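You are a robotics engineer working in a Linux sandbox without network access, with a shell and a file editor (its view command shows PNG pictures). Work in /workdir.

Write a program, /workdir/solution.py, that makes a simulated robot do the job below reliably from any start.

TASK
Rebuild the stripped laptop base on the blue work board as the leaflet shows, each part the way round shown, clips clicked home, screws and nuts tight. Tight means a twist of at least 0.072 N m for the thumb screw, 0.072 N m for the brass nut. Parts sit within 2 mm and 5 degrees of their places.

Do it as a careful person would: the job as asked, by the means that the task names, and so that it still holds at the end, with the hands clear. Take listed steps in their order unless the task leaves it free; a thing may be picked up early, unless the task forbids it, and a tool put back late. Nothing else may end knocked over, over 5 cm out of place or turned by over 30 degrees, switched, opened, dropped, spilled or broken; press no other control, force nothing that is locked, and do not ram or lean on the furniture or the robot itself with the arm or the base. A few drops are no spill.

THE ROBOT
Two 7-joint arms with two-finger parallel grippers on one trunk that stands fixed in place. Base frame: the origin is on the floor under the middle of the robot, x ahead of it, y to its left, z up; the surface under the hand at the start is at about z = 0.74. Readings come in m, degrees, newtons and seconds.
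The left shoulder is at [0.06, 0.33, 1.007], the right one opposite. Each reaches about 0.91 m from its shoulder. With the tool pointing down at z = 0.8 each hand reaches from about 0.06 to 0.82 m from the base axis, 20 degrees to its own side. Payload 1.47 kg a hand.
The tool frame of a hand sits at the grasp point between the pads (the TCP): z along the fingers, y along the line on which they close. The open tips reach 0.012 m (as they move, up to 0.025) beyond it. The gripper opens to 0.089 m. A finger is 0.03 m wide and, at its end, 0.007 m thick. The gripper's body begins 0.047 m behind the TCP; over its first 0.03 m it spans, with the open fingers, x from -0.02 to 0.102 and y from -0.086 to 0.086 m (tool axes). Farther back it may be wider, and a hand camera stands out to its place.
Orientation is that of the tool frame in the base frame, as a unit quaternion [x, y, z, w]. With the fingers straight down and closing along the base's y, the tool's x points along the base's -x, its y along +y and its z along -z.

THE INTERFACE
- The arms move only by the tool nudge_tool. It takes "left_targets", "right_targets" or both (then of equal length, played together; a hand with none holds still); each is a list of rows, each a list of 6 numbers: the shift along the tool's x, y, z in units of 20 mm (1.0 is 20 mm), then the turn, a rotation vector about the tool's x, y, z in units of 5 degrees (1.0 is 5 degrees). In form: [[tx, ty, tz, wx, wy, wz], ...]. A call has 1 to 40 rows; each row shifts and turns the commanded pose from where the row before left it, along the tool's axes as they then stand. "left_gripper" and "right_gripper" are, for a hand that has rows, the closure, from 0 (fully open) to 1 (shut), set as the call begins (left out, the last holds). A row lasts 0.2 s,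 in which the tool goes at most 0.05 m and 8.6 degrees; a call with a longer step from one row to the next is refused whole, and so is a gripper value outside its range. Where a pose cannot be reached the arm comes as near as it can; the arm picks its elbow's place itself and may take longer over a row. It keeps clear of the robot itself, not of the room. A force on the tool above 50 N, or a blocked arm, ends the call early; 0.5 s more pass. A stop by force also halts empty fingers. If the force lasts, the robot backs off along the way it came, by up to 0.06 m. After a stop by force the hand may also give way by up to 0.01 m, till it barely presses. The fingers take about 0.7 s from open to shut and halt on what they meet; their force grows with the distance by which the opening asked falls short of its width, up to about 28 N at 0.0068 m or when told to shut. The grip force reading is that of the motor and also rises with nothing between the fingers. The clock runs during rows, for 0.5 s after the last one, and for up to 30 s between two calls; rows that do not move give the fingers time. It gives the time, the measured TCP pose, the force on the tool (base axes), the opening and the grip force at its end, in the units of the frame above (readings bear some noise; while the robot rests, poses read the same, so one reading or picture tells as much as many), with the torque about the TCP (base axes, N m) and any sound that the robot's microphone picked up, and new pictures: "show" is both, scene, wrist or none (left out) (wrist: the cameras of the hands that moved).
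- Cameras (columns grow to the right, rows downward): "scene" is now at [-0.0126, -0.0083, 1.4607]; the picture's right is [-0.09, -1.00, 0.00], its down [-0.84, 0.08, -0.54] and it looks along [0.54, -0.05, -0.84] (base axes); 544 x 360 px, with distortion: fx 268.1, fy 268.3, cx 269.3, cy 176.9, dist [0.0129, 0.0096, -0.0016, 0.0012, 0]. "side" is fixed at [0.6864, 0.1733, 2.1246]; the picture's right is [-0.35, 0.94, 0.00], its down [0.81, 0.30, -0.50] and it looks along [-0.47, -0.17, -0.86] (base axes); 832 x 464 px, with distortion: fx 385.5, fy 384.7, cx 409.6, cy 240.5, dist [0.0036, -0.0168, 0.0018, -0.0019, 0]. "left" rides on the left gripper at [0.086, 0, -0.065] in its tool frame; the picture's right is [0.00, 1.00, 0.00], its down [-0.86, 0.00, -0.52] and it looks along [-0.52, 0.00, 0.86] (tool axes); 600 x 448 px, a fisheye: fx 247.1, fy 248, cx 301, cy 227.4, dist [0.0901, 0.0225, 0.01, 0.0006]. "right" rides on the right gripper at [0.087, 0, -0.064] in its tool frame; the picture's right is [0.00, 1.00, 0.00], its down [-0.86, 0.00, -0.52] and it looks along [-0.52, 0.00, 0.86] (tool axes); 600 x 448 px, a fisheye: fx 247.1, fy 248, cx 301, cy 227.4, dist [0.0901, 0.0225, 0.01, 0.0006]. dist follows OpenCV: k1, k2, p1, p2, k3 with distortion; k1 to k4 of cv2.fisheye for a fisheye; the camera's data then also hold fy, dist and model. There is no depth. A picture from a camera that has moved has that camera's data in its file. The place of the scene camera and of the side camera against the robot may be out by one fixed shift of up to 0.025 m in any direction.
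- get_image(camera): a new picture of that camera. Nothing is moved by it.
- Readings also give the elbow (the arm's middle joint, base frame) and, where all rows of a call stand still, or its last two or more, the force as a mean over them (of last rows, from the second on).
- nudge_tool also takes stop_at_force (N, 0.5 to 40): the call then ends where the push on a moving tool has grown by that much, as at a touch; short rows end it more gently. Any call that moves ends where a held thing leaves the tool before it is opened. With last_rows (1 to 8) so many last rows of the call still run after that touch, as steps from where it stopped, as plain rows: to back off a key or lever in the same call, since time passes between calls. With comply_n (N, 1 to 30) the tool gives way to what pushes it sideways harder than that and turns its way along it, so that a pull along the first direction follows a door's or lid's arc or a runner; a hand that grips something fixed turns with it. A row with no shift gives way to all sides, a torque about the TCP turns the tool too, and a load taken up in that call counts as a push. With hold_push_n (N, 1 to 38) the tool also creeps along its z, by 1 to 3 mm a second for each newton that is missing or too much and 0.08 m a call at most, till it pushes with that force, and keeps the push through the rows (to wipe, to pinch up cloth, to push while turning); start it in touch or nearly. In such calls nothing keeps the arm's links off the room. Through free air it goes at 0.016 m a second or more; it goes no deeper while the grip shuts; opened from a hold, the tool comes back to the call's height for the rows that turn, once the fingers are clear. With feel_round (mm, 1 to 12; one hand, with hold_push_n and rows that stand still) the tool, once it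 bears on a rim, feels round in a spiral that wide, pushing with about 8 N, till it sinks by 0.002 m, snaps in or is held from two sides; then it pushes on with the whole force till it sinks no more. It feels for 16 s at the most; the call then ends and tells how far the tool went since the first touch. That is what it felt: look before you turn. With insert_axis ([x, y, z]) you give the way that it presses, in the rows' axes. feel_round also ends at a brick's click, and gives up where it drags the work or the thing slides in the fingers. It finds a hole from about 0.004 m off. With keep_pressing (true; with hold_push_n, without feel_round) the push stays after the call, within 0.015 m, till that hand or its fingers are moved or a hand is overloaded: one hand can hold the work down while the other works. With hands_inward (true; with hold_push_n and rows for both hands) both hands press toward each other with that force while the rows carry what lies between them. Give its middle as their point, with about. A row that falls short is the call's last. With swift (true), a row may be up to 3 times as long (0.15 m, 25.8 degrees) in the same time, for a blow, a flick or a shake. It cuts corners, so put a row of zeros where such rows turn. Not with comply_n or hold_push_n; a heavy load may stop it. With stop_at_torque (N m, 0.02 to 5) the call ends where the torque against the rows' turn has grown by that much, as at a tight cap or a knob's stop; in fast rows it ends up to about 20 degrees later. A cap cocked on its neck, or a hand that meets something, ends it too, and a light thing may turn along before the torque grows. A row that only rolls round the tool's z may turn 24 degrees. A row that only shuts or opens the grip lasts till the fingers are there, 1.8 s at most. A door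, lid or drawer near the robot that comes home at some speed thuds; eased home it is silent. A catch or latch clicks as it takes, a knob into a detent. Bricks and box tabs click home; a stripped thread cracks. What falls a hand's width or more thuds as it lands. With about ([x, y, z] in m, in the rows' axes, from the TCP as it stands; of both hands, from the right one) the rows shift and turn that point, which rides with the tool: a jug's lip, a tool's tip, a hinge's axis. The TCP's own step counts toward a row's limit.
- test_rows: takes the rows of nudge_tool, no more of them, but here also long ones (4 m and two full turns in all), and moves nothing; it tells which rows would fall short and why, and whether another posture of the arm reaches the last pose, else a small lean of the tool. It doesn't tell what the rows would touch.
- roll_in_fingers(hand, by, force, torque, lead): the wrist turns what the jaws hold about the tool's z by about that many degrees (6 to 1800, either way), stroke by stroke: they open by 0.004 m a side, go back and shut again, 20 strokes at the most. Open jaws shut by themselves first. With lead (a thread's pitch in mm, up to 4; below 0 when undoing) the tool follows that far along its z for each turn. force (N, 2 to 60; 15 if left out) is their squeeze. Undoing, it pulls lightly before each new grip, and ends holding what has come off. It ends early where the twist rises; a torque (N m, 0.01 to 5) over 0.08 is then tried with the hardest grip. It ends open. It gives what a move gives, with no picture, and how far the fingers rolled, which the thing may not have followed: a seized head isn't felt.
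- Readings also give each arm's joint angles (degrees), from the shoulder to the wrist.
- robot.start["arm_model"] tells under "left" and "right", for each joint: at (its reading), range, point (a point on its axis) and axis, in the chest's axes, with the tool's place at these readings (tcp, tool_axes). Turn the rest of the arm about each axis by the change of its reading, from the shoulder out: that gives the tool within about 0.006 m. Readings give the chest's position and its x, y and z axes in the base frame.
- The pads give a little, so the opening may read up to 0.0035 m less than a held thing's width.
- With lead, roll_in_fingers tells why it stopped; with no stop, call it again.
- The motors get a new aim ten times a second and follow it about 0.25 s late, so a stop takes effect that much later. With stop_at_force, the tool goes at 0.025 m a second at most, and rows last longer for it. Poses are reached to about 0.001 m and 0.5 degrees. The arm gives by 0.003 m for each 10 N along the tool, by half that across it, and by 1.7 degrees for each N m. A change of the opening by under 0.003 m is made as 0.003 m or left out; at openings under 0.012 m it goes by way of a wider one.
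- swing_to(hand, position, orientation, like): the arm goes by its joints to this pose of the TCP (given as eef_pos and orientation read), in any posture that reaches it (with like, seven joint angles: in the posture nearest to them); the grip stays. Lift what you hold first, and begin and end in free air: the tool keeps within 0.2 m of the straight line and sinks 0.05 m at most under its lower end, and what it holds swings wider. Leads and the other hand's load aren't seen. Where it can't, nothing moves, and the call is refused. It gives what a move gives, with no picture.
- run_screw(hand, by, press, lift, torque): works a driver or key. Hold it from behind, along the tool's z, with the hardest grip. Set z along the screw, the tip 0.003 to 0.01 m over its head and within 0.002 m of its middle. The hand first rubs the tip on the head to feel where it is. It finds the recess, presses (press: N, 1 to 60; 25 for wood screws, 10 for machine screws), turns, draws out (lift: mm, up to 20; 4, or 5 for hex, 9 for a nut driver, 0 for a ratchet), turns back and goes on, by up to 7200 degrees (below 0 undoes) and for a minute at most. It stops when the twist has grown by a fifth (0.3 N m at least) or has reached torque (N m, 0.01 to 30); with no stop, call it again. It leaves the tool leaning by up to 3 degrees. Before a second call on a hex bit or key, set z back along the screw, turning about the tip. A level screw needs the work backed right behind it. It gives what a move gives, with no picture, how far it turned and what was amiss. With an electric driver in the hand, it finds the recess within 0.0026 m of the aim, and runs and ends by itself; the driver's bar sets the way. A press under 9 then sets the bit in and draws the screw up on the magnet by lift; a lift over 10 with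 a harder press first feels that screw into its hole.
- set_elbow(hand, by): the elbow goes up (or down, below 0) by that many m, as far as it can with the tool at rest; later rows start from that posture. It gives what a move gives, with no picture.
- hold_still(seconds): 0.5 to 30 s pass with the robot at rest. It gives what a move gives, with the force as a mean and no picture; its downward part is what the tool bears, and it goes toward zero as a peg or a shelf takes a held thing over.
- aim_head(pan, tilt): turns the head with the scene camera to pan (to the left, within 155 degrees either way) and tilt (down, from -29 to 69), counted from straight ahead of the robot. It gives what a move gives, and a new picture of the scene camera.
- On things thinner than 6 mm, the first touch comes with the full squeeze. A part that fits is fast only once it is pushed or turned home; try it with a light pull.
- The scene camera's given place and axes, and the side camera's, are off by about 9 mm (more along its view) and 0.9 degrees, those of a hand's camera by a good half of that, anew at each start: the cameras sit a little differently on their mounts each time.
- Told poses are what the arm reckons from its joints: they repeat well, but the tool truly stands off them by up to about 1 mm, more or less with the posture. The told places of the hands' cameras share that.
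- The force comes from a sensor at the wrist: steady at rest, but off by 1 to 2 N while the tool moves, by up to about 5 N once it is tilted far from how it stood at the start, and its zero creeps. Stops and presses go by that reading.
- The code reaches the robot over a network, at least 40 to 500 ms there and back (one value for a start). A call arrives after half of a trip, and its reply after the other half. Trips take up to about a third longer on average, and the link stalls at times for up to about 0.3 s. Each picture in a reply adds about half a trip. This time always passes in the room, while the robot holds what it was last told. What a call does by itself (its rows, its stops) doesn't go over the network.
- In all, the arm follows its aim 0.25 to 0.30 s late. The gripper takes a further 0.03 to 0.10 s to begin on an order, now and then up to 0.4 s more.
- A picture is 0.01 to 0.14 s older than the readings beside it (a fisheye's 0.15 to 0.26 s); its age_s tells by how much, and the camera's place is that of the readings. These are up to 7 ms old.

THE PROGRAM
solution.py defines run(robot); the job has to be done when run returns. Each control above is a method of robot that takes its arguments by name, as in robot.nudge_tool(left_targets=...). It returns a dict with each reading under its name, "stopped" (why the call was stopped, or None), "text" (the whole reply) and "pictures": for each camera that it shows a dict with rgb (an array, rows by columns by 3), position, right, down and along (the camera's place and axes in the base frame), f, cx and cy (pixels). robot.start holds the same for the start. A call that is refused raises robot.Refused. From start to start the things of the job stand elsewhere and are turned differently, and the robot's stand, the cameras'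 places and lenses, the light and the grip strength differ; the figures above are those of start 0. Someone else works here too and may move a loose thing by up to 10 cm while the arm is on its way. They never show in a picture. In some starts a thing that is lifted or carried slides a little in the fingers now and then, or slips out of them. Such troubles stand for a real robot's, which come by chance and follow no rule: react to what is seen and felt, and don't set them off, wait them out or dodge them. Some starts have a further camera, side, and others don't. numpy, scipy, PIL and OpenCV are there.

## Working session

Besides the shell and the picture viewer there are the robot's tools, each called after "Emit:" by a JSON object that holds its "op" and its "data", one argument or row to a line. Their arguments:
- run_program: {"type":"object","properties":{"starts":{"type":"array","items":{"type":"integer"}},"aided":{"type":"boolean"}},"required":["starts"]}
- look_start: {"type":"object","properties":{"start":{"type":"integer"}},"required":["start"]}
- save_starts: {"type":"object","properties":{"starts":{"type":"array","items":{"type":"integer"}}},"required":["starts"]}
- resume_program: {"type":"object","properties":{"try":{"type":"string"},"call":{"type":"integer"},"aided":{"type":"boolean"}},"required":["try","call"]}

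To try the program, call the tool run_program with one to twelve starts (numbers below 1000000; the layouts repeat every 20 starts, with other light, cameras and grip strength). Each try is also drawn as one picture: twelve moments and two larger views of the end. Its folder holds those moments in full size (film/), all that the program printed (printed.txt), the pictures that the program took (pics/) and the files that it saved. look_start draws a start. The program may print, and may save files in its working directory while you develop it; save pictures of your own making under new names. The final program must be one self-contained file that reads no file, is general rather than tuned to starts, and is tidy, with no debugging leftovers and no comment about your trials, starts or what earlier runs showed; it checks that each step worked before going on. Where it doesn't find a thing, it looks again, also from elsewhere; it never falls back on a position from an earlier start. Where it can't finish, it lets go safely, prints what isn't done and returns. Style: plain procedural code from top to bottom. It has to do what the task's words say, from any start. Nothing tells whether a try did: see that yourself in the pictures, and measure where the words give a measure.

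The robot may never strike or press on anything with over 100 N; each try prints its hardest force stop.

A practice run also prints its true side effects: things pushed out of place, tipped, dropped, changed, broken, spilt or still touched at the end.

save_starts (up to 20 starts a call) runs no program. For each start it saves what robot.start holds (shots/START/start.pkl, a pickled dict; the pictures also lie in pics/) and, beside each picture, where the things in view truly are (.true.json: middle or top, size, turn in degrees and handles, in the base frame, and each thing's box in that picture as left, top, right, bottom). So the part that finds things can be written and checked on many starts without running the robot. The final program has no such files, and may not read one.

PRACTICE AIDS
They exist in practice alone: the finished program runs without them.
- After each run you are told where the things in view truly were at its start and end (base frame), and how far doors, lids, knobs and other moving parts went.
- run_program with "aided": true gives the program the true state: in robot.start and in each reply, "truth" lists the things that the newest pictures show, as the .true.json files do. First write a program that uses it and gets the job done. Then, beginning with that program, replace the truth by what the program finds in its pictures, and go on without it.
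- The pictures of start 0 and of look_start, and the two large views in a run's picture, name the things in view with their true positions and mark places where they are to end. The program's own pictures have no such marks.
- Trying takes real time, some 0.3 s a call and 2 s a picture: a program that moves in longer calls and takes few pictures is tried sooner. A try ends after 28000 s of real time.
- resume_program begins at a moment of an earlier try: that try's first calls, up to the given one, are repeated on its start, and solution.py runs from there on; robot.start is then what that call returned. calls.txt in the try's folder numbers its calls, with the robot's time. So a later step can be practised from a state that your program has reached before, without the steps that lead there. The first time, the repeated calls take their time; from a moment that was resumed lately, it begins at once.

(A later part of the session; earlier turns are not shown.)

```bash
cd /workdir/dev; cat p9_handle.py | head -520
```

```text
# ---------------------------------------------------------------- taking things

def look_at(hand, thing):
    return account_for([look(hand)], thing)[0]


def above(hand, thing, tool):
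    """A pose with the camera close over a thing, and the wrist turned as for the given pose of the tool."""
    point = middle_of(thing["name"], thing["pose"]) if thing["name"] != "heat sink" else carry(thing["pose"], [40, -22, 0])
    height = max(corners_of(SHAPES[thing["name"]], thing["pose"])[:, 2].max(), level_of_board() + 15) + 42
    pose = shift(*point[:2], height) @ turn("z", yaw_of(tool @ DOWN)) @ DOWN
    return clear_of_things(within_reach(hand, pose @ shift(-70, 0, 0)), FULL_GAP, 10)


def look_round(hand, thing):
    """Pictures of a small thing from all sides."""
    views, wrists = [], (35, 130, 230, 325)
    for wrist in wrists if present_wrist_angle(hand) < 180 else wrists[::-1]:
        pose = upright(hand, middle_of(thing["name"], thing["pose"]) + [0, 0, 48], wrist)
        travel(hand, clear_of_things(within_reach(hand, pose), FULL_GAP, 12), height=62)
        views.append(look_at(hand, thing))
    return views


def credible(sighting, allowance):
    """Whether a close look shows a thing well enough; among the many shapes inside the base that takes more."""
    x, y, _ = carry(inverse(world["base"]["pose"]), middle_of(sighting["name"], sighting["pose"]))
    return sighting["rating"] + allowance > (1.6 if abs(x) < 105 and abs(y) < 150 else 0.6)


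def approach(thing, seat):
    """Looks closely at a thing till a hand stands right over it, ready to take it. Returns the plan, or None."""
    name, plan = thing["name"], plan_grasp(thing, seat, HANDS)
    if plan is None:
        return None
    hand, views, moves, restarted = plan["hand"], [], 0, False
    park(other_hand(hand))
    while True:
        if not views:
            travel(hand, above(hand, thing, plan["tool"]), FULL_GAP)
            views.append(look_at(hand, thing))
        sighting = examine(thing, views)
        unsure = sighting["rating"] < 3.5 or tilt_of(sighting["pose"]) > 30
        if name in ("jack", "nut") and len(views) == 1 and credible(sighting, 0) and unsure:
            thing.update(sighting)
            views += look_round(hand, thing)
            sighting = examine(thing, views)
        if moves and not restarted and agreement_with(name, sighting["pose"], views[-1]) < 0.25:
            note("moved?", agreement_with(name, sighting["pose"], views[-1]))
            views, moves, restarted = [], 0, True
            continue
        if not credible(sighting, 0.8 * bool(moves)):
            return None
        thing.update(sighting)
        plan = plan_grasp(thing, seat, [hand])
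        if plan is None:
            return None
        ready = clear_of_things(plan["tool"] @ shift(0, 0, -22), plan["gap"] + 25, 4)
        note("plan", plan["hand"], plan["purpose"], plan["held"], plan["gap"], plan["cost"], agreement_with(name, sighting["pose"], views[-1]))
        if not (moves and close(ready, tool_pose(hand), 8, 12)):
            travel(hand, ready, min(plan["gap"] + 25, FULL_GAP), height=62)
            moves += 1
            if moves < 4:
                views.append(look_at(hand, thing))
                continue
        move({hand: [ready @ shift(0, 0, 3)]}, {hand: plan["gap"]}, stride=4, rest=1)
        return plan


def holds(plan):
    return max(plan["width"] - 3, 0.8) < gap_of(plan["hand"]) < plan["width"] + 2


def seen_in_hand(thing, grip, view):
    """The pose in the tool's frame at which a view shows a held thing, and how well it agrees."""
    view = {**view, "blockers": view["blockers"][:1]}
    pose, agreement = fit(SHAPES[thing["name"]], view["tool"] @ grip, [view], [2, 0.5, 1.5, 1, 3, 1], (6, 3, 2, 1.5), view["tool"])
    return inverse(view["tool"]) @ pose, agreement


def surface_of(thing, grip, view):
    """Points on a held thing, in its own frame, and the tones that a view shows there."""
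    pose = view["tool"] @ grip
    rows, columns, _, distances = covered(SHAPES[thing["name"]], pose, view, 2, view["blockers"][:1])
    points = carry(view["pose"], world["rays"][view["camera"]][rows, columns] * distances[:, None])
    return carry(inverse(pose), points), view["tones"][rows, columns]


def unlikeness(surface, grip, view):
    """How little a view shows a held thing's surface where a grip puts it: from 0, just alike, to 1, unrelated."""
    points = carry(view["tool"] @ grip, surface[0])
    seen = in_sight(view, points)
    if seen.sum() < 0.3 * len(seen) + 5:
        return 1.0
    now, before = sample(view["tones"], project(view, points[seen])[None])[0], surface[1][seen]
    return 1 - float(unit((now - now.mean(0)).ravel()) @ unit((before - before.mean(0)).ravel()))


def take(thing, plan):
    """Closes the hand on a thing, and notes how the thing sits in it. Tells whether it holds.

    The heat sink's pipe is low, so the fingertips first feel for the plate beside it."""
    hand, beyond = plan["hand"], 4 * (thing["name"] == "heat sink")
    short = advance(hand, plan["tool"] @ shift(0, 0, beyond), 4, 4) - beyond
    if beyond and short < 3.5:
        note("felt plate", short)
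        plan["tool"], short = plan["tool"] @ shift(0, 0, -short), 0
    note("down", short, (inverse(plan["tool"]) @ tool_pose(hand))[:3, 3], gap_of(hand), reading(hand, "force"))
    if short < 2:
        for squeeze in (2, 8) if thing["name"] in LIGHTLY_HELD else (8,):
            set_gap(hand, max(plan["width"] - squeeze, 0))
        error = inverse(tool_pose(hand)) @ plan["tool"]
        note("shut", error, gap_of(hand), reading(hand, "force"), reading(hand, "grasp_force"))
        if holds(plan):
            view = look(hand)
            plan["grip"] = shift(error[0, 3], 0, error[2, 3]) @ turn("y", rotation_of(error)[1]) @ inverse(plan["held"])
            plan["seen"] = seen_in_hand(thing, plan["grip"], view)[0]
            plan["surface"] = surface_of(thing, plan["seen"], view)
            note("in hand", (plan["seen"] - plan["grip"])[:3, 3], rotation_of(plan["seen"] @ inverse(plan["grip"])))
            thing.update(pose=plan["pose"], guessed=False, fumbles=0)
            world["snapped"] = False
            return True
        set_gap(hand, plan["gap"])
    world["failed"].append((plan["tool"], plan["gap"]))
    thing.update(misses=thing["misses"] + (0.3 if thing["rating"] > 3 else 1), fumbles=thing["fumbles"] + 1)
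    world["upset"] = True
    withdraw(hand, 30)
    return False


def drag(thing, hand):
    """Drags a thing that the fingers can't get round a little way, under their tips."""
    tool, way = plan_drag(thing, hand)
    travel(hand, clear_of_things(tool @ shift(0, 0, -8), 0, 2), 0, height=62)
    short = advance(hand, tool @ shift(0, 0, 4), 3)
    start = pushed(hand, aim_of(hand), 1.5)
    move({hand: [start]})
    note("drag", short - 4, way, reading(hand, "force"))
    if move({hand: [shift(*way) @ start]}, stride=3, hold_push_n=5, stop_at_force=14)["stopped"] == "refused":
        move({hand: [shift(*way) @ start]}, stride=4, stop_at_force=12)
    note("dragged", (aim_of(hand) - start)[:3, 3], reading(hand, "force"))
    thing.update(pose=shift(*(aim_of(hand) - start)[:3, 3] / 2) @ thing["pose"], fumbles=0, fallen=True)
    world["failed"] = [(tool, 0)]
    withdraw(hand, 30)


def still_held(thing, plan):
    """Notes where a held thing now is, or about where it has fallen. Tells whether it is still in the hand."""
    thing["pose"] = tool_pose(plan["hand"]) @ plan["grip"]
    if not holds(plan):
        note("LOST", thing["name"], thing["pose"], gap_of(plan["hand"]))
        corners = corners_of(SHAPES[thing["name"]], thing["pose"])
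        thing["pose"][2, 3] -= (corners[:, 2] - heights_under(corners, all_but(thing))).min()
        thing["fallen"] = world["upset"] = True
    return holds(plan)


def bring(thing, plan, pose):
    """Carries a held thing to a pose of the tool or just above it, or lets it go if it is fast. Tells whether it is still held."""
    hand = plan["hand"]
    if move({hand: [aim_of(hand) @ shift(0, 0, -12)]}, stride=4, stop_at_force=12)["stopped"] and holds(plan):
        note("FAST", reading(hand, "force"))
        thing.update(misses=thing["misses"] + 1, fast=True)
        release(plan)
        return False
    if still_held(thing, plan):
        travel(hand, pose, load=(thing, plan))
    return still_held(thing, plan)


def release(plan):
    set_gap(plan["hand"], min(plan["width"] + 4.5, FULL_GAP))
    withdraw(plan["hand"], 24, 2)


def lay_down(thing, plan, seat):
    """Lays a held thing on a free part of the board."""
    name, hand = thing["name"], plan["hand"]
    place = free_place(thing, hand, seat)
    lying = laid_flat(name, upright(hand, place, 100 if present_wrist_angle(hand) < 180 else 260) @ plan["grip"])
    lying = shift(*(place - middle_of(name, lying))[:2], place[2] - corners_of(SHAPES[name], lying)[:, 2].min()) @ lying
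    pose = lying @ inverse(plan["grip"])
    if bring(thing, plan, shift(0, 0, 14) @ pose):
        advance(hand, pose, 4, 3)
        note("laid", (tool_pose(hand) - pose)[:3, 3], reading(hand, "force"))
        thing["pose"] = lying
        release(plan)


def hand_over(thing, plan, seat):
    """Turns a held thing's top toward the other hand, which takes it from there. Returns that hand's plan, or None."""
    name, giver, taker = thing["name"], plan["hand"], other_hand(plan["hand"])
    inverted = plan["grip"][2, 2] > 0.5
    beside = min((on_board(-30, y, 72) for y in (235, -235)), key=lambda point: abs(point[1]))
    place, yaw, lean, across = ([430, 0, level_of_board() + 190], 90, 90, [1, 0, 0]) if inverted else (beside, -90, -35, [0, 0, -1])
    if not bring(thing, plan, shift(*place) @ turn("z", yaw * side_of(giver)) @ DOWN @ turn("y", lean)):
        return None
    held = frame([0, 0, 0], [0, 0, -1], plan["grip"][:3, :3].T @ across)
    corners = corners_of(SHAPES[name], inverse(held))
    top = corners[corners[:, 2] < corners[:, 2].min() + TAKEN]
    width, views, (x, y, _) = np.ptp(top[:, 1]), [], (top.min(0) + top.max(0)) / 2
    if np.ptp(corners[:, 2]) < OFFERED:
        x = 2 * x - (inverse(held) @ plan["held"])[0, 3]
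    held = held @ shift(x, y, top[:, 2].min() + TAKEN - tip_length(width - 1))
    for x, z in ((-45, -30), (0, -22)):
        travel(taker, thing["pose"] @ held @ shift(x, 0, z), min(width + 33, FULL_GAP))
        views.append(look(taker))
        thing["pose"], agreement = fit(SHAPES[name], thing["pose"], views, [3, 3, 3, 1, 1, 0.01], (9, 5, 3, 1.5), thing["pose"],
                                       [(fingers(gap_of(giver), 0.6), tool_pose(giver))])
        note("offered", (inverse(tool_pose(giver)) @ thing["pose"] - plan["grip"])[:3, 3], agreement, inverse(thing["pose"] @ held) @ tool_pose(taker))
    direct = name in THREADED and best_turn(name, taker, seat, held, 315)[0] < 25
    taking = {"hand": taker, "pose": thing["pose"], "held": held, "tool": thing["pose"] @ held, "width": width, "gap": width + 8,
              "purpose": "put" if direct else "move"}
    move({taker: [taking["tool"] @ shift(0, 0, -15)]}, {taker: taking["gap"]}, stride=4, rest=1)
    if agreement > 0.25 and take(thing, taking):
        set_gap(giver, min(plan["width"] + 10, FULL_GAP))
        aside = shift(*-10 * thing["pose"][:3, 2]) @ aim_of(giver)
        move({giver: [aside, aside @ shift(0, 0, -50)]}, stride=15)
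        park(giver)
        unwind(taker)
        thing["upended"] = False
        return taking
    park(taker)
    lay_down(thing, plan, seat)
    return None


# ---------------------------------------------------------------- fitting parts

def refit_host(step, views, extra=()):
    """Fits the base or the mainboard to views from near a seat, and lets all that is fitted follow."""
    host = host_of(step)
    blockers = [(SHAPES[t["name"]], t["pose"]) for t in built() if t is not host and t is not world["base"]]
    pose, agreement = fit(SHAPES[host["name"]], host["pose"], views, [2, 2, 0.6, 0.15, 0.15, 0.6], (6, 3, 2, 1.5), blockers=blockers + list(extra))
    note("host", host["name"], (pose @ shift(*step[2]))[:3, 3] - seat_of(step)[:3, 3], rotation_of(inverse(host["pose"]) @ pose), agreement)
    if agreement > 0.3:
        change = pose @ inverse(host["pose"])
        for thing in built():
            thing["pose"] = change @ thing["pose"]


def follow_slip(thing, plan, view, afresh):
    """Corrects the grip for any slide since the thing was taken; afresh, it goes by this view alone."""
    unmoved = unlikeness(plan["surface"], plan["seen"], view)
    if unmoved > 0.08:
        slides = [seen_in_hand(thing, shift(x, 0, z) @ plan["seen"], view)[0] for x, z in ((0, 0), (0, 3), (0, 6), (0, 9), (5, 0), (-5, 0))]
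        seen = min(slides, key=lambda slide: unlikeness(plan["surface"], slide, view))
        note("slip", unmoved, unlikeness(plan["surface"], seen, view), (seen - plan["seen"])[:3, 3], rotation_of(seen @ inverse(plan["seen"])))
        if unlikeness(plan["surface"], seen, view) < 0.6 * unmoved:
            plan.update(grip=seen @ inverse(plan["seen"]) @ plan["grip"], seen=seen)
    if afresh:
        seen, agreement = seen_in_hand(thing, plan["seen"], view)
        note("afresh", (seen - plan["grip"])[:3, 3], rotation_of(seen @ inverse(plan["grip"])), agreement)
        if agreement > 0.3:
            plan["grip"] = seen


def start_thread(hand):
    """Turns a screw or nut that stands on its thread by most of a turn. Tells whether it then holds against a light pull."""
    start = aim_of(hand)
    down = pushed(hand, start, 2.5)
    play({hand: [start] + [down @ turn("z", angle) for angle in np.arange(0, present_wrist_angle(hand) - 40, 15)]}, stop_at_torque=0.15)
    note("turned", inverse(start) @ tool_pose(hand), reading(hand, "force"), reading(hand, "moment"))
    end = shift(*(start - down)[:3, 3]) @ aim_of(hand)
    move({hand: [end @ shift(0, 0, -2.5)]}, stride=2.5, rest=2)
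    pull = -reading(hand, "force")[2]
    note("pulled", inverse(start) @ tool_pose(hand), reading(hand, "force"))
    move({hand: [end]})
    return pull > 1.2


def put(thing, step, plan):
    """Brings a held part on to its seat and lets it go there. Tells whether it did."""
    name, hand = thing["name"], plan["hand"]
    entry, force, landing = ENTRIES[name]
    wrist = 315 if name in THREADED else present_wrist_angle(hand)
    turned = turn("z", best_turn(name, hand, seat_of(step), inverse(plan["grip"]), wrist)[1])

    def goal(height):
        return shift(0, 0, height) @ seat_of(step) @ turned @ inverse(plan["grip"])

    def offset():
        return inverse(seat_of(step) @ turned) @ tool_pose(hand) @ plan["grip"]

    for attempt in range(2):
        if not bring(thing, plan, within_reach(hand, goal(entry + 9) @ shift(-50, 0, 0))):
            return False
        views = [look(hand)]
        move({hand: skimming(goal(entry + 7), thing, plan) + [goal(entry + 7)]}, stride=25, rest=2)
        if not still_held(thing, plan):
            return False
        views.append(look(hand))
        follow_slip(thing, plan, views[-1], attempt > 0 or name == "mainboard")
        for view in views:
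            view["blockers"].append((SHAPES[name], view["tool"] @ plan["grip"]))
        refit_host(step, views)
        move({hand: [goal(entry + 3), goal(-4)]}, stride=1.5, stop_at_force=force)
        note("touch", offset(), reading(hand, "force"), reading(hand, "moment"), gap_of(hand))
        if offset()[2, 3] > landing and holds(plan) and name not in LIGHTLY_HELD:
            stay(hand, 3, hold_push_n=force + 1, feel_round=2.5)
            note("felt", offset(), reading(hand, "force"))
            stay(hand, 3, hold_push_n=1)
            note("eased", offset(), reading(hand, "force"))
        landed = offset()[2, 3] <= landing or world["snapped"]
        thing["fast"] = name in THREADED and landed and holds(plan) and start_thread(hand)
        if not holds(plan) or landed and (name != "nut" or thing["fast"]):
            release(plan)
            thing["pose"] = seat_of(step) @ turned
            return True
    thing["upended"] = name == "nut" and landed
    lay_down(thing, plan, seat_of(step))
    return False


def seated(thing, step, height=None):
    """Whether a part lies in its seat, or so near that pressing or screwing brings it home."""
    name, error = thing["name"], inverse(seat_of(step)) @ thing["pose"]
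    twist = 0 if name in ROUND else wrap(yaw_of(error), 180 if name in TURNS else 360)
    height = height or (4.5 if name in THREADED else 3.5 if name in PRESSES else 2)
    return (math.hypot(*error[:2, 3]) <= (2 if name in CLIPPED else 1.6) and -3 < error[2, 3] <= height
            and abs(twist) <= 3.5 and tilt_of(error) <= 7)


def inspect(thing, step, hand):
    """Looks from two sides at a part under the hand, and notes its pose. Tells whether the pictures show it clearly."""
    name, views = thing["name"], [look_at(hand, thing)]
    travel(hand, above(hand, thing, upright(hand, thing["pose"][:3, 3], easy_wrist(hand))), FULL_GAP, height=62)
    views.append(look_at(hand, thing))
    refit_host(step, views, [(SHAPES[name], thing["pose"])])
    sighting = rated(name, thing["pose"], views, [2, 2, 2, 2, 2, 3], (8, 4, 2, 1.5))
    note("CHECK", name, inverse(seat_of(step)) @ sighting["pose"], sighting["agreement"], sighting["rating"], true_place(name, sighting["pose"]))
    if sighting["agreement"] < 0.3 or sighting["rating"] < 1:
        return False
    thing["pose"] = sighting["pose"]
    return True


def over_seat(step, hand, bearing, gap, height):
    """The pose with the fingertips at a height over a seat and closing along a bearing, the easier way round."""
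    poses = [seat_of(step) @ shift(0, 0, height + tip_length(gap)) @ turn("z", bearing + 90 + flip) @ DOWN for flip in (0, 180)]
    return min(poses, key=lambda pose: effort(hand, pose))


def press(step, hand, stages):
    """Presses a part down with the fingertips, harder at each stage of force and stride, till it snaps in."""
    bearing, gap, top = PRESSES[step[0]]
    pose = over_seat(step, hand, bearing, gap, top)
    start = pushed(hand, pose, -4)
    travel(hand, start @ shift(0, 0, -6), gap, 3, 62)
    for force, stride in stages:
        if not world["snapped"]:
            move({hand: [start, pushed(hand, pose, 36)]}, stride=stride, stop_at_force=force)
            note("pressed", force, (tool_pose(hand) - pose)[:3, 3], reading(hand, "force"))
    withdraw(hand, 24, 2)


def run_down(hand, point, strokes):
    """Turns a screw or nut between the fingertips by long strokes of the wrist, till it resists. Returns how far."""
    turned = 0
    for _ in range(strokes):
        roll(hand, point, 310, 19)
        reply = roll(hand, point, 50, 10, stop_at_torque=0.1)
        note("stroke", present_wrist_angle(hand), tool_pose(hand)[:3, 3] - point, gap_of(hand), reading(hand, "force"), reading(hand, "moment"))
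        turned += 310 - present_wrist_angle(hand)
        if reply["stopped"] or gap_of(hand) < 10.6:
            break
    return turned


def set_round_head(hand, point, wrist, gap, offset=0):
    """Lowers the open fingertips round a screw or nut till they nearly touch what stands beside it. Returns the point reached."""
    travel(hand, upright(hand, point + [0, 0, 18], wrist) @ shift(offset, 0, 0), gap, 3, 62)
    touched = move({hand: [upright(hand, point - [0, 0, 2], wrist) @ shift(offset, 0, 0)]}, stride=2, stop_at_force=3)["stopped"]
    note("set", touched, tool_pose(hand)[2, 3] - point[2], reading(hand, "force"), reading(hand, "joint angles"))
    return np.r_[point[:2], max(tool_pose(hand)[2, 3] + 0.8, point[2] + 0.2) if touched else point[2] + 1]


def free_sweep(hand, point):
    """The offset and the wrist angles of the longest stroke round a point that the edges of the fingertips have room for."""
    wrists, sweeps = np.arange(40, 321, 3), []
    for offset in (9, -9):
        tips = np.array([carry(upright(hand, point, wrist) @ shift(offset, 0, 0), finger_points(10, 16.5, 0)) for wrist in wrists])
        free = (highest_near(tips, built(), 1) < tips[..., 2] + 0.8).all(1)
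        sweeps += [(offset, part) for part in np.split(np.where(free, wrists, 0), np.flatnonzero(np.diff(free)) + 1) if part[0]]
    return max(sweeps, key=lambda sweep: len(sweep[1]), default=(9, wrists[:1]))


def tighten_by_edges(step, hand):
    """Tightens a screw that has a tall neighbour, by short strokes with the edges of the fingertips. Tells whether it is tight."""
    point, stops = seat_of(step)[:3, 3] + [0, 0, 5 + tip_length(12)], 0
    offset, wrists = free_sweep(hand, point)
    wrists = wrists[:32]
    note("sweep", offset, wrists[0], wrists[-1])
    point = set_round_head(hand, point, np.median(wrists), 16.5, offset)
    for _ in range(40):
        roll(hand, point, wrists[-1], 16.5, offset)
        note("back", present_wrist_angle(hand), reading(hand, "force"), reading(hand, "moment"))
        stopped = "torque grew" in roll(hand, point, wrists[0], 10, offset, stop_at_torque=0.12)["text"]
        note("edge", wrists[-1] - present_wrist_angle(hand), (tool_pose(hand) @ shift(-offset, 0, 0))[:3, 3] - point, gap_of(hand), reading(hand, "force"), reading(hand, "moment"))
        stops = stops + 1 if stopped and (not stops or wrists[-1] - present_wrist_angle(hand) < 40) else 0
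        if stops == 2 or gap_of(hand) < 10.6:
            break
    measure_twist(hand, point, offset)
    return stops == 2


def tighten_by_rolling(hand, point):
    """Turns a screw or nut till it is tight, and tries that once more from another side. Tells whether it is.

    If it resists too soon, the fingertips may have caught on something beside it, and they go a little higher."""
    turned, stops, doubts = 0, 0, 2
    for wrist in (200, 150) * 3:
        if not stops:
            turned += run_down(hand, point, 8 if turned < 700 else 2)
        roll(hand, point, wrist, 19)
        text = ask("roll_in_fingers", hand=hand, by=120, force=25, torque=0.12, lead=0.05)["text"]
        note("rolled", turned, tool_pose(hand)[:3, 3] - point, gap_of(hand), reading(hand, "force"), reading(hand, "joint angles"))
        rolled = re.search(r"fingers rolled: (-?[\d.]+)", text)
        stops = (2 if stops and float(rolled[1]) < 30 else 1) if rolled and "twist" in text else 0
        if stops and turned < 700 and doubts:
            point, stops, doubts = point + [0, 0, 0.4], 0, doubts - 1
        if stops == 2 or "nothing" in text:
            break
    return stops == 2


def tighten(step, hand):
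    """Screws home a screw or nut that stands on its thread. Tells whether it is tight."""
    seat = seat_of(step)
    swept = carry(seat, [(*point, 0) for radius in (12, 18, 24) for point in arc(0, 0, radius, 0, 355, 72)])
    height = max(heights_under(swept, built()).max() - seat[2, 3], 4)
    point = set_round_head(hand, seat[:3, 3] + [0, 0, height + tip_length(12)], easy_wrist(hand), 19)
    if height > 6.6 or DEV.get("edge"):
        run_down(hand, point, DEV.get("edge", 3))
        let_go_of_head(hand)
        tight = tighten_by_edges(step, hand)
    else:
        tight = tighten_by_rolling(hand, point)
    let_go_of_head(hand)
    measure_by_rolling(hand, point, height)
    return tight


def let_go_of_head(hand):
    set_gap(hand, 16.5)
    withdraw(hand, 20)


def secure(thing, step, hand):
    """Looks whether a part is in its seat, and presses or screws it home. Tells whether it is home."""
    name, fast = thing["name"], thing.pop("fast", False)
    if not (fast and name in THREADED or inspect(thing, step, hand) and seated(thing, step)):
        return False
    if name in THREADED:
        return tighten(step, hand) or tighten(step, hand)
    if name in CLIPPED:
        if not world["snapped"]:
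            press(step, hand, ((26, 3), (38, 2), (40, 4)))
        thing["loose_in_seat"] = not (world["snapped"] or fast and seated(thing, step, 1))
    elif name in PRESSES and not seated(thing, step, 1):
        press(step, hand, ((8, 2),))
        thing["loose_in_seat"] = not (inspect(thing, step, hand) and seated(thing, step, 1.6))
    return not thing.get("loose_in_seat")


def in_seat(thing, step):
    """Whether a part that is found at its seat needs no more than pressing or screwing home."""
    loose = thing.pop("loose_in_seat", False)
    thing["fast"] = thing.get("fast") and math.dist(thing["pose"][:2, 3], seat_of(step)[:2, 3]) < 5
    return thing["fast"] or seated(thing, step) and not loose


def next_part(step, leads):
    """The loose part for a step: the nearest to its seat, unless that has often been missed. None if there is none.

    While fewer parts of the kind are known than are needed, it takes up one of the leads."""
    def loose():
        return [thing for thing in world["things"] if thing["name"] == step[0] and not thing.get("fitted")]

    needed = sum(later[0] == step[0] for later in STEPS[STEPS.index(step):])
    if sum(thing["misses"] < 3 for thing in loose()) < needed:
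        world["things"] += [{**lead, "guessed": True} for lead in itertools.islice(leads, 1)]
    return min(loose(), key=lambda thing: math.dist(thing["pose"][:2, 3], seat_of(step)[:2, 3]) + 1000 * (thing["misses"] // 3), default=None)


def move_part(thing, step, plan):
    """Takes a part, and puts it on its seat or where it is better had. Returns the hand that seated it, or None."""
    if thing["name"] in DRAGGED and thing["rating"] > 2.5 and thing["fumbles"] >= 2 - plan["crowded"]:
        drag(thing, plan["hand"])
        return None
    if not take(thing, plan):
        return None
    if plan["purpose"] == "hand over":
        plan = hand_over(thing, plan, seat_of(step))
    if plan and plan["purpose"] == "move":
        lay_down(thing, plan, seat_of(step))
    elif plan and put(thing, step, plan):
        return plan["hand"]
    return None


def do_step(step):
    """Finds a part and fits it, beginning anew from wherever it lies if something goes wrong. Tells whether it did."""
    name, leads = step[0], look_for(step[0], seat_of(step)[:3, 3])
    world.update(snapped=False, upset=False, failed=[])
    for _ in range(30):
        thing = next_part(step, leads)
        if thing is None:
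            return False
        plan = approach(thing, seat_of(step))
        if plan is None:
            world["things"] = all_but(thing)
            if not thing.get("guessed"):
                leads = look_for(name, middle_of(name, thing["pose"]))
            continue
        hand = plan["hand"] if in_seat(thing, step) else move_part(thing, step, plan)
        if hand and secure(thing, step, hand):
            thing["fitted"] = True
            return True
    return False
```

```bash
cd /workdir/dev; cat p1_geom.py p2_models.py p4_robot.py
```

```text
"""Rebuilds the stripped laptop base, part by part, in the order of the leaflet."""
import itertools
import math
import re

import cv2
import numpy as np
from scipy.optimize import least_squares
from scipy.spatial.transform import Rotation

# Lengths are in mm and angles in degrees; metres appear only in the talk with the robot.
# A pose is a 4 x 4 matrix. A part's own frame has its origin under the part's middle and
# the axes that the laptop base has when the part is fitted: x to the back, y to the left.


# ---------------------------------------------------------------- poses and cameras

def shift(x=0.0, y=0.0, z=0.0):
    pose = np.eye(4)
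    pose[:3, 3] = x, y, z
    return pose


def spin(vector):
    pose = np.eye(4)
    pose[:3, :3] = Rotation.from_rotvec(vector, degrees=True).as_matrix()
    return pose


def turn(axis, angle):
    return spin(np.eye(3)["xyz".index(axis)] * angle)


def inverse(pose):
    return np.linalg.inv(pose)


def carry(pose, points):
    return np.asarray(points, float) @ pose[:3, :3].T + pose[:3, 3]


def unit(vectors):
    return vectors / (np.linalg.norm(vectors, axis=-1, keepdims=True) + 1e-12)


def rotation_of(pose):
    return Rotation.from_matrix(pose[:3, :3]).as_rotvec(degrees=True)


def yaw_of(pose):
    return math.degrees(math.atan2(pose[1, 0] - pose[0, 1], pose[0, 0] + pose[1, 1]))


def tilt_of(pose):
    return math.degrees(math.acos(np.clip(pose[2, 2], -1, 1)))


def close(first, second, distance, angle):
    off = inverse(first) @ second
    return np.linalg.norm(off[:3, 3]) <= distance and np.linalg.norm(rotation_of(off)) <= angle


def frame(origin, z, x):
    """A pose with its z along a direction and its x as near as can be to another."""
    pose = shift(*origin)
    y = unit(np.cross(z, x))
    pose[:3, :3] = np.array([np.cross(y, unit(z)), y, unit(z)]).T
    return pose


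def wrap(angle, period=360.0):
    return (angle + period / 2) % period - period / 2


def project(view, points):
    """Pixels at which a view shows points that are given in the robot's frame."""
    q = (np.asarray(points, float) - view["pose"][:3, 3]) @ view["pose"][:3, :3]
    k = view["dist"]
    if view["model"] == "fisheye":
        radius = np.hypot(q[..., 0], q[..., 1]) + 1e-9
        angle = np.arctan2(radius, q[..., 2])
        a2 = angle * angle
        scale = angle * (1 + a2 * (k[0] + a2 * (k[1] + a2 * (k[2] + a2 * k[3])))) / radius
    else:
        depth = np.maximum(q[..., 2], 1e-3)
        r2 = np.minimum((q[..., 0] ** 2 + q[..., 1] ** 2) / depth ** 2, 4.0)
        scale = (1 + r2 * (k[0] + r2 * k[1])) / depth
    return np.stack([q[..., 0] * scale * view["f"] + view["cx"], q[..., 1] * scale * view["fy"] + view["cy"]], -1)


def sample(image, pixels):
    pixels = pixels.astype(np.float32)
    return cv2.remap(image, pixels[..., 0], pixels[..., 1], cv2.INTER_LINEAR, borderMode=cv2.BORDER_REPLICATE)


# ---------------------------------------------------------------- shapes of the things

def prism(ring, z0, z1, top, side=None, place=np.eye(4)):
    """A convex solid: an anticlockwise outline raised from z0 to z1. With z0 == z1 it is a print."""
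    ring = np.array(ring, float)
    count = len(ring)
    along = unit(np.roll(ring, -1, 0) - ring)
    normals = np.r_[np.c_[along[:, 1], -along[:, 0], np.zeros(count)], [[0, 0, 1], [0, 0, -1]]]
    printed = z0 == z1
    upper = carry(place, np.c_[ring, np.full(count, z1 + 0.02 * printed)])
    lower = carry(place, np.c_[ring, np.full(count, z0)])
    normals = normals @ place[:3, :3].T
    edges = []
    for i in range(count):
        j = (i + 1) % count
        edges.append((upper[i], upper[j], normals[-2], normals[-2] if printed else normals[i], True))
        if not printed:
            edges.append((lower[i], lower[j], normals[-1], normals[i], True))
            edges.append((lower[j], upper[j], normals[i], normals[j], normals[i] @ normals[j] < 0.6))
    corners = np.r_[upper, lower]
    middle = (corners.min(0) + corners.max(0)) / 2
    return {"normals": normals, "limits": np.sum(normals * np.r_[upper, upper[:1], lower[:1]], 1),
            "colours": [side or top] * count + [top, side or top], "edges": edges, "corners": corners,
            "middle": middle, "radius": np.linalg.norm(corners - middle, axis=1).max(), "printed": printed}


def arc(x, y, radius, first, last, count):
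    angles = np.radians(np.linspace(first, last, count))
    return list(zip(x + radius * np.cos(angles), y + radius * np.sin(angles)))


def box(x0, x1, y0, y1, z0, z1, top, side=None, corner=0.0):
    ring = [(x1, y1), (x0, y1), (x0, y0), (x1, y0)]
    if corner:
        inset = [(x1 - corner, y1 - corner), (x0 + corner, y1 - corner), (x0 + corner, y0 + corner), (x1 - corner, y0 + corner)]
        ring = [p for i, (x, y) in enumerate(inset) for p in arc(x, y, corner, 90 * i, 90 * i + 90, 4)]
    return prism(ring, z0, z1, top, side)


def disc(x, y, radius, z0, z1, top, side=None, place=np.eye(4)):
    count = 24 if radius > 3 else 12
    return prism(arc(x, y, radius * (1 + 3.3 / count ** 2), 0, 360 - 360 / count, count), z0, z1, top, side, place)


def holes(places, radius, top):
    """The mouths of holes that go through a plate."""
    return [disc(x, side * y, radius, z, z, "hole", place=turn("x", 90 - 90 * side)) for x, y in places for side, z in ((1, top), (-1, 0))]


def oval(half_length, radius, z, colour):
    return prism(arc(0, half_length - radius, radius, 0, 180, 9) + arc(0, radius - half_length, radius, 180, 360, 9), z, z, colour)


def pipe(points, z, radius, colour):
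    solids = []
    for (x0, y0), (x1, y1) in zip(points, points[1:]):
        place = shift(x0, y0, z) @ turn("z", math.degrees(math.atan2(y1 - y0, x1 - x0))) @ turn("y", 90)
        solids.append(disc(0, 0, radius, -0.4, math.hypot(x1 - x0, y1 - y0) + 0.4, colour, place=place))
    return solids


def guides(x0, x1, y0, y1, z0, z1, leg, colour):
    """Four angles round the corners of a rectangle."""
    solids = []
    for x, inward_x in ((x0, 1), (x1, -1)):
        for y, inward_y in ((y0, 1), (y1, -1)):
            for length_x, length_y in ((leg, 0), (0, leg)):
                solids.append(box(*sorted([x - 2 * inward_x, x + length_x * inward_x]),
                                  *sorted([y - 2 * inward_y, y + length_y * inward_y]), z0, z1, colour))
    return solids


SHAPES = {
    "base": [
        box(-105, 105, -150, 150, -3, 0, "shell"),
        box(55, 97, -62, 130, 0, 0, "panel"), box(42, 94, -130, -78, 0, 0, "panel"),
        box(-76, 38, -145, 34.5, 0, 0, "panel"), box(-68, 22, 47, 113.5, 0, 0, "panel"),
        box(-57, 13, 98, 104, 0, 1.6, "black"), box(-57, 13, 56, 62, 0, 1.6, "black"),
        box(17.5, 20.5, 65, 95, 0, 5.5, "any"), box(28, 42, 80, 90, 0, 4.4, "plastic"),
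        box(-55, 5, 141, 145.5, 0, 4.4, "plastic"), box(27, 45.7, 128.2, 149, 0, 4.3, "any"),
        *[disc(x, y, 4, 0, 4.4, "plastic") for x, y in ((35, 98), (35, 72), (1, 128), (-51, 128))],
        *[disc(x, y, 3.4, 0, 7, "plastic") for x, y in ((28, -138), (6, -20), (-46, -20), (-54, -100), (-8, -92))],
        *[disc(x, y, 4.9, 0, 7, "plastic") for x, y in ((28, 22), (-64, -138))],
        *[disc(x, y, 2, 0, 13, "any") for x, y in ((28, 22), (-64, -138))],
        *[disc(-90, y, 2.2, 0, 9, "any") for y in (130, 70, -70, -130)],
        *[box(x - 4.4, x + 4.4, y - 4.4, y + 4.4, 0, 7, "brass", "plastic", 1.5) for x, y in ((28, -66), (-64, 22))],
        *guides(52, 100, -66.5, 134.5, 0, 6.8, 16, "plastic"), *guides(39.7, 96.3, -132.3, -75.7, 0, 5.2, 10, "plastic"),
        *guides(-61.4, 17.4, 52.6, 107.4, 0, 5.5, 10, "plastic"),
        *[box(x0, x1, 147.3, 150, 0, top, "shell") for x0, x1, top in ((-105, -64, 11.4), (-64, 27, 4), (48.5, 105, 11.4))],
        *[box(x0, x1, -150, -147.3, 0, top, "shell") for x0, x1, top in ((-105, -47, 11.4), (-47, 0, 7), (0, 105, 11.4))],
        box(-105, -102.3, -147.3, 147.3, 0, 4, "shell"),
        box(102.3, 105, -150, -67, 0, 11.4, "shell"), box(95, 105, 140, 150, 0, 14.3, "shell"), box(95, 105, -150, -145, 0, 14.3, "shell"),
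        *[box(*sorted([x * x0, x * 113.5]), *sorted([y * y0, y * 158.5]), -3, 3.5, "shell")
          for x in (1, -1) for y in (1, -1) for x0, y0 in ((106, 120.5), (75, 151))]],
    "fan": [
        prism(arc(10, 10, 18, 0, 90, 8) + [(-28, 28), (-28, -28), (28, -28)], 0, 10, "casing", "black"),
        disc(-1, 1, 16.7, 10, 10, "black"),
        box(-39, -28, -8, 8, 0, 3, "cream")],
    "speaker": [
        box(-8, 8, -24, 24, 0, 13, "charcoal", "black", corner=2),
        box(-6, 6, 24, 35, 0, 4.5, "blue"), box(-6, 6, -35, -24, 0, 4.5, "blue"),
        *holes([(0, 29.7), (0, -29.7)], 2.3, 4.5),
        oval(15.4, 5.6, 13.2, "trim"), oval(12.9, 3.9, 13.21, "charcoal")],
    "drive": [
        box(-39, 39, -27, 27, 0, 8, "white", "black", corner=2),
        box(23, 33, -22, 22, 8, 8, "blue"),
        box(35, 39, -13, 13, 8, 8, "gold")],
    "switch card": [
        box(-8, 8, -18, 18, 0, 2, "orange", corner=2),
        box(-7, 7, -7, 7, 2, 9, "steel"),
        disc(0, 0, 4, 9, 9, "black"),
        *holes([(0, 13), (0, -13)], 1.75, 2)],
    "port card": [
        box(-32, 32, -11, 11, 0, 1.6, "red", corner=2),
        box(3, 17, -3, 11, 1.6, 8.6, "steel"), box(-17, -3, -3, 11, 1.6, 8.6, "steel"),
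        *holes([(26, -6), (-26, -6)], 1.8, 1.6)],
    "jack": [
        box(-7, 7, -8, 8, 0, 13, "black"),
        box(-7, 7, 2.2, 8, 13, 13, "orange"),
        box(-5, -1, -7.8, -4.4, 13, 13, "red"),
        disc(0, 6.5, 4.6, 8, 8, "orange", place=turn("z", 180) @ turn("x", 90)),
        disc(0, 6.5, 2.6, 8.01, 8.01, "hole", place=turn("z", 180) @ turn("x", 90))],
    "mainboard": [
        box(-54, 54, -88, 88, 0, 1.6, "green", corner=3),
        *[disc(x, y, 5.2, 1.6, 1.6, "ring") for x, y in ((46, 80), (-46, 80), (46, -8), (-46, -80))],
        box(13, 35, 8, 68, 1.6, 4.6, "bed"), box(-39, -17, 8, 68, 1.6, 4.6, "bed"),
        box(39.8, 43.6, 11, 65, 1.6, 5.1, "cream"), box(-12.4, -8.6, 11, 65, 1.6, 5.1, "cream"),
        box(-10, 30, -54, -14, 1.6, 4.8, "cream"),
        box(-44.5, -23.5, -38, -14, 1.6, 4.6, "bed"),
        disc(-32, -59, 10, 1.6, 3.6, "bed"), box(-38, -26, -61, -57, 3.6, 3.6, "gold"),
        box(35.4, 44, -48.6, -19.6, 1.6, 8.6, "plastic"),
        box(7, 15, -88, -74, 1.6, 7.6, "steel"), box(-10, 5, -88, -74, 1.6, 8.6, "steel"), box(-28, -13, -88, -74, 1.6, 13.6, "steel"),
        *[disc(10, y, 3, 1.6, 8, "brass") for y in (-6, -62)], *[disc(10, y, 1.4, 8, 13, "steel") for y in (-6, -62)],
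        *guides(8.7, 39.3, 3.7, 72.3, 1.6, 6.6, 7, "steel"), *guides(-43.3, -12.7, 3.7, 72.3, 1.6, 6.6, 7, "steel"),
        *guides(-47.8, -20.2, -41.3, -10.7, 1.6, 6.5, 6, "steel")],
    "screw": [
        disc(0, 0, 6.15, -9.6, -1.8, "any", "knurl", turn("x", 180)), disc(0, 0, 3.5, 0, 1.8, "knurl"), disc(0, 0, 1.45, -5.2, 0, "thread")],
    "processor": [
        prism([(17.5, 17.5), (-11.5, 17.5), (-17.5, 11.5), (-17.5, -17.5), (17.5, -17.5)], 0, 1.5, "green"),
        prism([(-6.5, 17.5), (-11.5, 17.5), (-17.5, 11.5), (-17.5, 6.5)], 1.5, 1.5, "gold"),
        box(-11, 12.6, -12.6, 11, 1.5, 2.7, "white", corner=1.5)],
    "heat sink": [
        box(-16.7, 16.7, -19.7, 19.7, 0, 2, "copper", corner=1),
        box(-6, 6, 19.7, 34, 0, 1.6, "steel"), box(-6, 6, -34, -19.7, 0, 1.6, "steel"),
        *holes([(0, 28), (0, -28)], 1.9, 1.6),
        box(51, 100, -52.3, -42, -17, 1.5, "fins"),
        *pipe([(-13, 0), (16, 0), (28, -2.5), (35, -9), (38, -19), (39, -33), (43, -43), (54, -47), (100, -47)], 4.8, 2.9, "copper")],
    "nut": [
        disc(0, 0, 6.25, 1.2, 10, "brass", "dull brass"), disc(0, 0, 6.3, -1.5, -1.15, "brass", "dull brass", turn("x", 180)),
        disc(0, 0, 4.4, -1.2, 0, "brass", "dull brass", turn("x", 180)),
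        *holes([(0, 0)], 1.6, 10)],
    "memory": [
        box(-15, 15, -34, 34, 0, 3, "green"),
        box(11, 15, -31.5, 9, 3, 3, "gold"), box(11, 15, 13, 32, 3, 3, "gold"),
        *[box(-12.4, 6.5, y - 6.5, y + 6.5, 3, 4.2, "black") for y in (-24, -8, 8, 24)]],
    "cell": [disc(0, 0, 10, 0, 3.2, "white", "steel")],
    "radio card": [
        box(-13.5, 13.5, -15, 15, 0, 1.4, "blue"),
        box(9.5, 13.5, -13.5, 13.5, 1.4, 1.4, "any"),
        box(-10, 7, -12, 12, 1.4, 2.9, "white")],
    "battery": [
        box(-24, 24, -100, 100, 0, 18, "black", corner=1),
        box(-18.1, 18.1, -22, 78.3, 18, 18, "white"), box(-18.1, 18.1, 78.3, 92.2, 18, 18, "red"),
        box(-24, -17, -76, -54, 18, 18, "gold")],
    "board": [box(-200, 140, -440, 440, -11, -3, "board", "hole")],
    "pad": [box(-11, 11, -13, 13, 0, 17, "pink")],
    "sticker": [box(-6.5, 6.5, -45, 45, 0, 0.1, "cream")],
    "foam": [
        box(-11, 11, -45, 45, 0, 9, "pink"),
        *holes([(0, 25), (0, -25)], 1.7, 9)],
}


# The ways in which a thing can lie, if there are more than one.
LIES = {
    "speaker": [np.eye(4), turn("y", 25), turn("y", 90)],
    "jack": [np.eye(4), turn("y", 90), turn("y", -90), turn("x", 90), turn("x", -90), turn("y", 180)],
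    "nut": [np.eye(4), turn("y", 90)],
    "screw": [turn("y", 90), turn("x", 180)],
    "heat sink": [np.eye(4), spin([-4, -9, 0]), spin([-7, -16, 0])],
}

# Further ways in which a thing may come to lie once it has slipped from the fingers.
OVERTURNED = turn("x", 180)
FALLEN_LIES = {
    "speaker": [OVERTURNED], "switch card": [OVERTURNED, turn("y", 97)], "port card": [OVERTURNED, turn("x", -90)],
    "processor": [OVERTURNED], "memory": [OVERTURNED], "radio card": [OVERTURNED],
}

ROUND = ("screw", "nut", "cell")
SMALL = ("screw", "nut", "jack", "speaker")

# The turn about its own upright axis after which a thing looks the same again, if less than a full turn.
PERIODS = {"switch card": 180, "foam": 180, "sticker": 180}

# Turns after which a thing looks much the same, so that they have to be tried out.
QUARTERS = [turn("z", angle) for angle in (90, 180, 270)]
LOOKALIKES = {
    "fan": QUARTERS, "processor": QUARTERS, "radio card": QUARTERS, "switch card": [], "cell": [],
    "heat sink": [spin([8, 0, 0]), spin([-8, 0, 0]), spin([0, 8, 0]), spin([0, -8, 0])],
    "speaker": [turn("y", angle) for angle in (25, -25, 90, -90, 180)],
    "jack": [spin(vector) for vector in Rotation.create_group("O").as_rotvec(degrees=True)],
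    "screw": [turn("z", angle) @ turn("y", 90) for angle in range(0, 360, 30)] + [turn("x", 180)],
    "nut": [turn("z", angle) @ turn("y", 90) for angle in range(0, 360, 30)] + [np.eye(4)],
}

# What turns a nut upside down in its place.
UPENDED = shift(0, 0, 10) @ turn("x", 180)


def corners_of(solids, pose=np.eye(4)):
    return carry(pose, np.concatenate([solid["corners"] for solid in solids]))


def middle_of(name, pose):
    return carry(pose, SHAPES[name][0]["middle"])


def solids_of(thing):
    return thing.get("solids") or SHAPES[thing["name"]]


# ---------------------------------------------------------------- moving the hands

HANDS = ("left", "right")
DOWN = np.diag([-1.0, 1.0, -1.0, 1.0])
FULL_GAP = 88.8
REACH = 712.0

world = {}


def ask(control, **arguments):
    """Makes a call and keeps its readings. A call that is refused counts as stopped."""
    try:
        reply = getattr(world["robot"], control)(**arguments)
    except world["robot"].Refused as refusal:
        reply = {**world["robot"].hold_still(seconds=0.5), "stopped": "refused", "text": f"stopped: {refusal}"}
    world["readings"].update(reply)
    world["snapped"] |= bool(re.search("heard:.*(snap|click)", reply["text"]))
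    world["aims"].pop(arguments.get("hand"), None)
    return reply


def side_of(hand):
    return 1 if hand == "left" else -1


def other_hand(hand):
    return HANDS[1 - HANDS.index(hand)]


def reading(hand, name):
    return np.array(world["readings"][f"{hand}_{name}"], float)


def tool_pose(hand):
    pose = shift(*1000 * reading(hand, "eef_pos"))
    pose[:3, :3] = Rotation.from_quat(reading(hand, "orientation")).as_matrix()
    return pose


def gap_of(hand):
    return 1000 * float(reading(hand, "finger_gap"))


def tip_length(gap):
    """How far the fingertips reach beyond the tool's point; they swing on an arc as they close."""
    return math.sqrt(54.5 ** 2 - (gap / 2 - 8.5) ** 2) - 29


def fingers(gap, margin=0.0):
    """The two fingers as solids in the tool's frame: pad, backing and link."""
    solids = []
    for half_width, inner, outer, behind, length in ((15, 0, 7, 0, 40), (11, 7, 14, 17, 43), (20, 3, 48, 45, 50)):
        end = tip_length(gap) - behind + margin
        for side in (1, -1):
            y0, y1 = sorted([side * (gap / 2 + inner - margin), side * (gap / 2 + outer + margin)])
            solids.append(box(-half_width - margin, half_width + margin, y0, y1, end - length, end, "black"))
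    return solids


def from_shoulder(hand, point):
    """Distance and bearing of a point from a hand's shoulder, seen from above."""
    x, y = np.array(point[:2]) - 1000 * np.array(world["readings"]["arm_model"][hand]["point"][0][:2])
    return math.hypot(x, y), math.degrees(math.atan2(y, x))


def wrist_angle(hand, pose):
    """The turn of the wrist that a pose needs, from 0 to 360; the wrist cannot pass from one end to the other."""
    return (yaw_of(pose @ DOWN) - from_shoulder(hand, pose[:3, 3])[1]) % 360


def present_wrist_angle(hand):
    joint = reading(hand, "joint angles")[6]
    by_joint = 180 + side_of(hand) * joint
    return by_joint + wrap(wrist_angle(hand, tool_pose(hand)) - by_joint)


def upright(hand, point, wrist):
    """The tool pointing down at a point, with the wrist at the given angle."""
    return shift(*point) @ turn("z", wrist + from_shoulder(hand, point)[1]) @ DOWN


def aim_of(hand):
    """The pose that the motors aim at. Rows count from it, and the tool stands within a millimetre of it."""
    return world["aims"].get(hand, tool_pose(hand))


def aim_after(hand, poses, text):
    """Where the motors aim after a call that was to go through these poses."""
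    tool, aim = tool_pose(hand), poses[-1]
    if "row's line" in text:
        row = min(int(re.search(r"stopped in row (\d+)", text)[1]), len(poses) - 1)
        way = unit((poses[row] - poses[row - 1])[:3, 3])
        aim = shift(*way * (way @ (tool - poses[row])[:3, 3])) @ poses[row]
        return aim if close(aim, tool, 2, 2) else tool
    if "stopped" in text or "out of reach" in text:
        return tool
    if np.linalg.norm(reading(hand, "force")) > 3 or not close(poses[-3:][0], aim, 10, 4):
        return aim if close(aim, tool, 6, 4) else tool
    off = inverse(aim) @ tool
    return aim @ shift(*0.25 * off[:3, 3]) @ spin(0.25 * rotation_of(off)) if close(aim, tool, 1.4, 1.5) else tool


def play(poses, **options):
    """One call: each hand goes from its aim, the first of its poses, through the others, one row for each."""
    for hand, mine in poses.items():
        steps = [inverse(before) @ after for before, after in zip(mine, mine[1:])]
        options[f"{hand}_targets"] = [np.round(np.r_[step[:3, 3] / 20, rotation_of(step) / 5], 6).tolist() for step in steps]
    reply = ask("nudge_tool", **options)
    for hand, mine in poses.items():
        world["aims"][hand] = tool_pose(hand) if "hold_push_n" in options else aim_after(hand, mine, reply["text"])
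    return reply


def poses_through(hand, stops, stride):
    """Poses a row apart that lead from a hand's aim through the given stops, turning the way that its wrist allows."""
    poses, wrist = [aim_of(hand)], present_wrist_angle(hand)
    for stop in stops:
        start = poses[-1]
        yaws = [yaw_of(pose @ DOWN) for pose in (start, stop)]
        leans = [rotation_of(turn("z", -yaw) @ pose @ DOWN) for yaw, pose in zip(yaws, (start, stop))]
        sweep = from_shoulder(hand, stop[:3, 3])[1] - from_shoulder(hand, start[:3, 3])[1]
        twist = wrap(yaws[1] - yaws[0])
        if abs(wrist + twist - sweep - 180) > max(192, abs(wrist - 180) + 8):
            twist -= math.copysign(360, wrist + twist - sweep - 180)
        wrist += twist - sweep
        way = stop[:3, 3] - start[:3, 3]
        count = math.ceil(max(np.linalg.norm(way) / stride, math.hypot(twist, np.linalg.norm(leans[1] - leans[0])) / 8.2, 1))
        for share in np.arange(1, count + 1) / count:
            poses.append(shift(*start[:3, 3] + share * way) @ turn("z", yaws[0] + share * twist)
                         @ spin(leans[0] + share * (leans[1] - leans[0])) @ DOWN)
    return poses


def closure(gap):
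    return float(np.clip(1 - gap / FULL_GAP, 0, 1))


def move(paths, gaps=None, stride=45.0, rest=0, **options):
    """Takes each hand through its list of stops, then rests for some rows. Returns the last reply."""
    poses = {hand: poses_through(hand, stops, stride) for hand, stops in paths.items()}
    count = max(len(mine) for mine in poses.values()) + rest
    poses = {hand: mine + mine[-1:] * (count - len(mine)) for hand, mine in poses.items()}
    options.update({f"{hand}_gripper": closure(gap) for hand, gap in (gaps or {}).items()})
    for first in range(0, count - 1, 40):
        reply = play({hand: mine[first:first + 41] for hand, mine in poses.items()}, **options)
        if reply["stopped"] or "out of reach" in reply["text"]:
            break
    return reply


def stay(hand, rows, **options):
    return play({hand: [aim_of(hand)] * (rows + 1)}, **options)


def set_gap(hand, gap):
    return stay(hand, 1, **{f"{hand}_gripper": closure(gap)})


def advance(hand, pose, force, stride=2.0):
    """Goes toward a pose till it meets a force. Returns how far short of the pose it ended."""
    move({hand: [pose]}, stride=stride, stop_at_force=force)
    return float((pose[:3, 3] - tool_pose(hand)[:3, 3]) @ pose[:3, 2])


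def withdraw(hand, distance, rest=0):
    move({hand: [aim_of(hand) @ shift(0, 0, -distance)]}, stride=8, rest=rest)


def pushed(hand, pose, depth):
    """The aim that presses straight down from a pose; under load the arm also gives outward, away from its shoulder."""
    outward = turn("z", from_shoulder(hand, pose[:3, 3])[1])[:3, 0]
    return shift(*-depth * (0.5 * outward + [0, 0, 1])) @ pose


def roll(hand, point, wrist, gap, offset=0, **options):
    """Sets the fingers, then turns the upright tool about a point, offset from it along its x, till the wrist stands at an angle."""
    first = present_wrist_angle(hand)
    angles = np.linspace(first, wrist, 2 + int(abs(wrist - first) / (8 if offset else 23)))
    poses = [upright(hand, point, angle) @ shift(offset, 0, 0) for angle in angles]
    return play({hand: [aim_of(hand)] * 2 + poses}, **{f"{hand}_gripper": closure(gap)}, **options)


def flipped(hand):
    """Whether the tool points down with the wrist turned over, which leaves it little room to turn."""
    return tilt_of(tool_pose(hand) @ DOWN) < 10 and abs(reading(hand, "joint angles")[4]) > 75


def wound_up(hand):
    """Whether an empty hand points down with the shoulder's joints turned far against each other, near their ends."""
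    joints = reading(hand, "joint angles")
    return tilt_of(tool_pose(hand) @ DOWN) < 10 and reading(hand, "grasp_force") < 5 and max(abs(joints[0] - 10), abs(joints[2])) > 100


def swing(hand, pose):
    """Goes by the joints to a pose in free air, with the elbow above the line from shoulder to hand."""
    side = side_of(hand)
    like = [-side * from_shoulder(hand, pose[:3, 3])[1], 5, 0, 110, 0, 65, side * (wrist_angle(hand, pose) - 180)]
    orientation = Rotation.from_matrix(pose[:3, :3]).as_quat().tolist()
    if ask("swing_to", hand=hand, position=(pose[:3, 3] / 1000).tolist(), orientation=orientation, like=like)["stopped"] == "refused":
        move({hand: [pose]})
```

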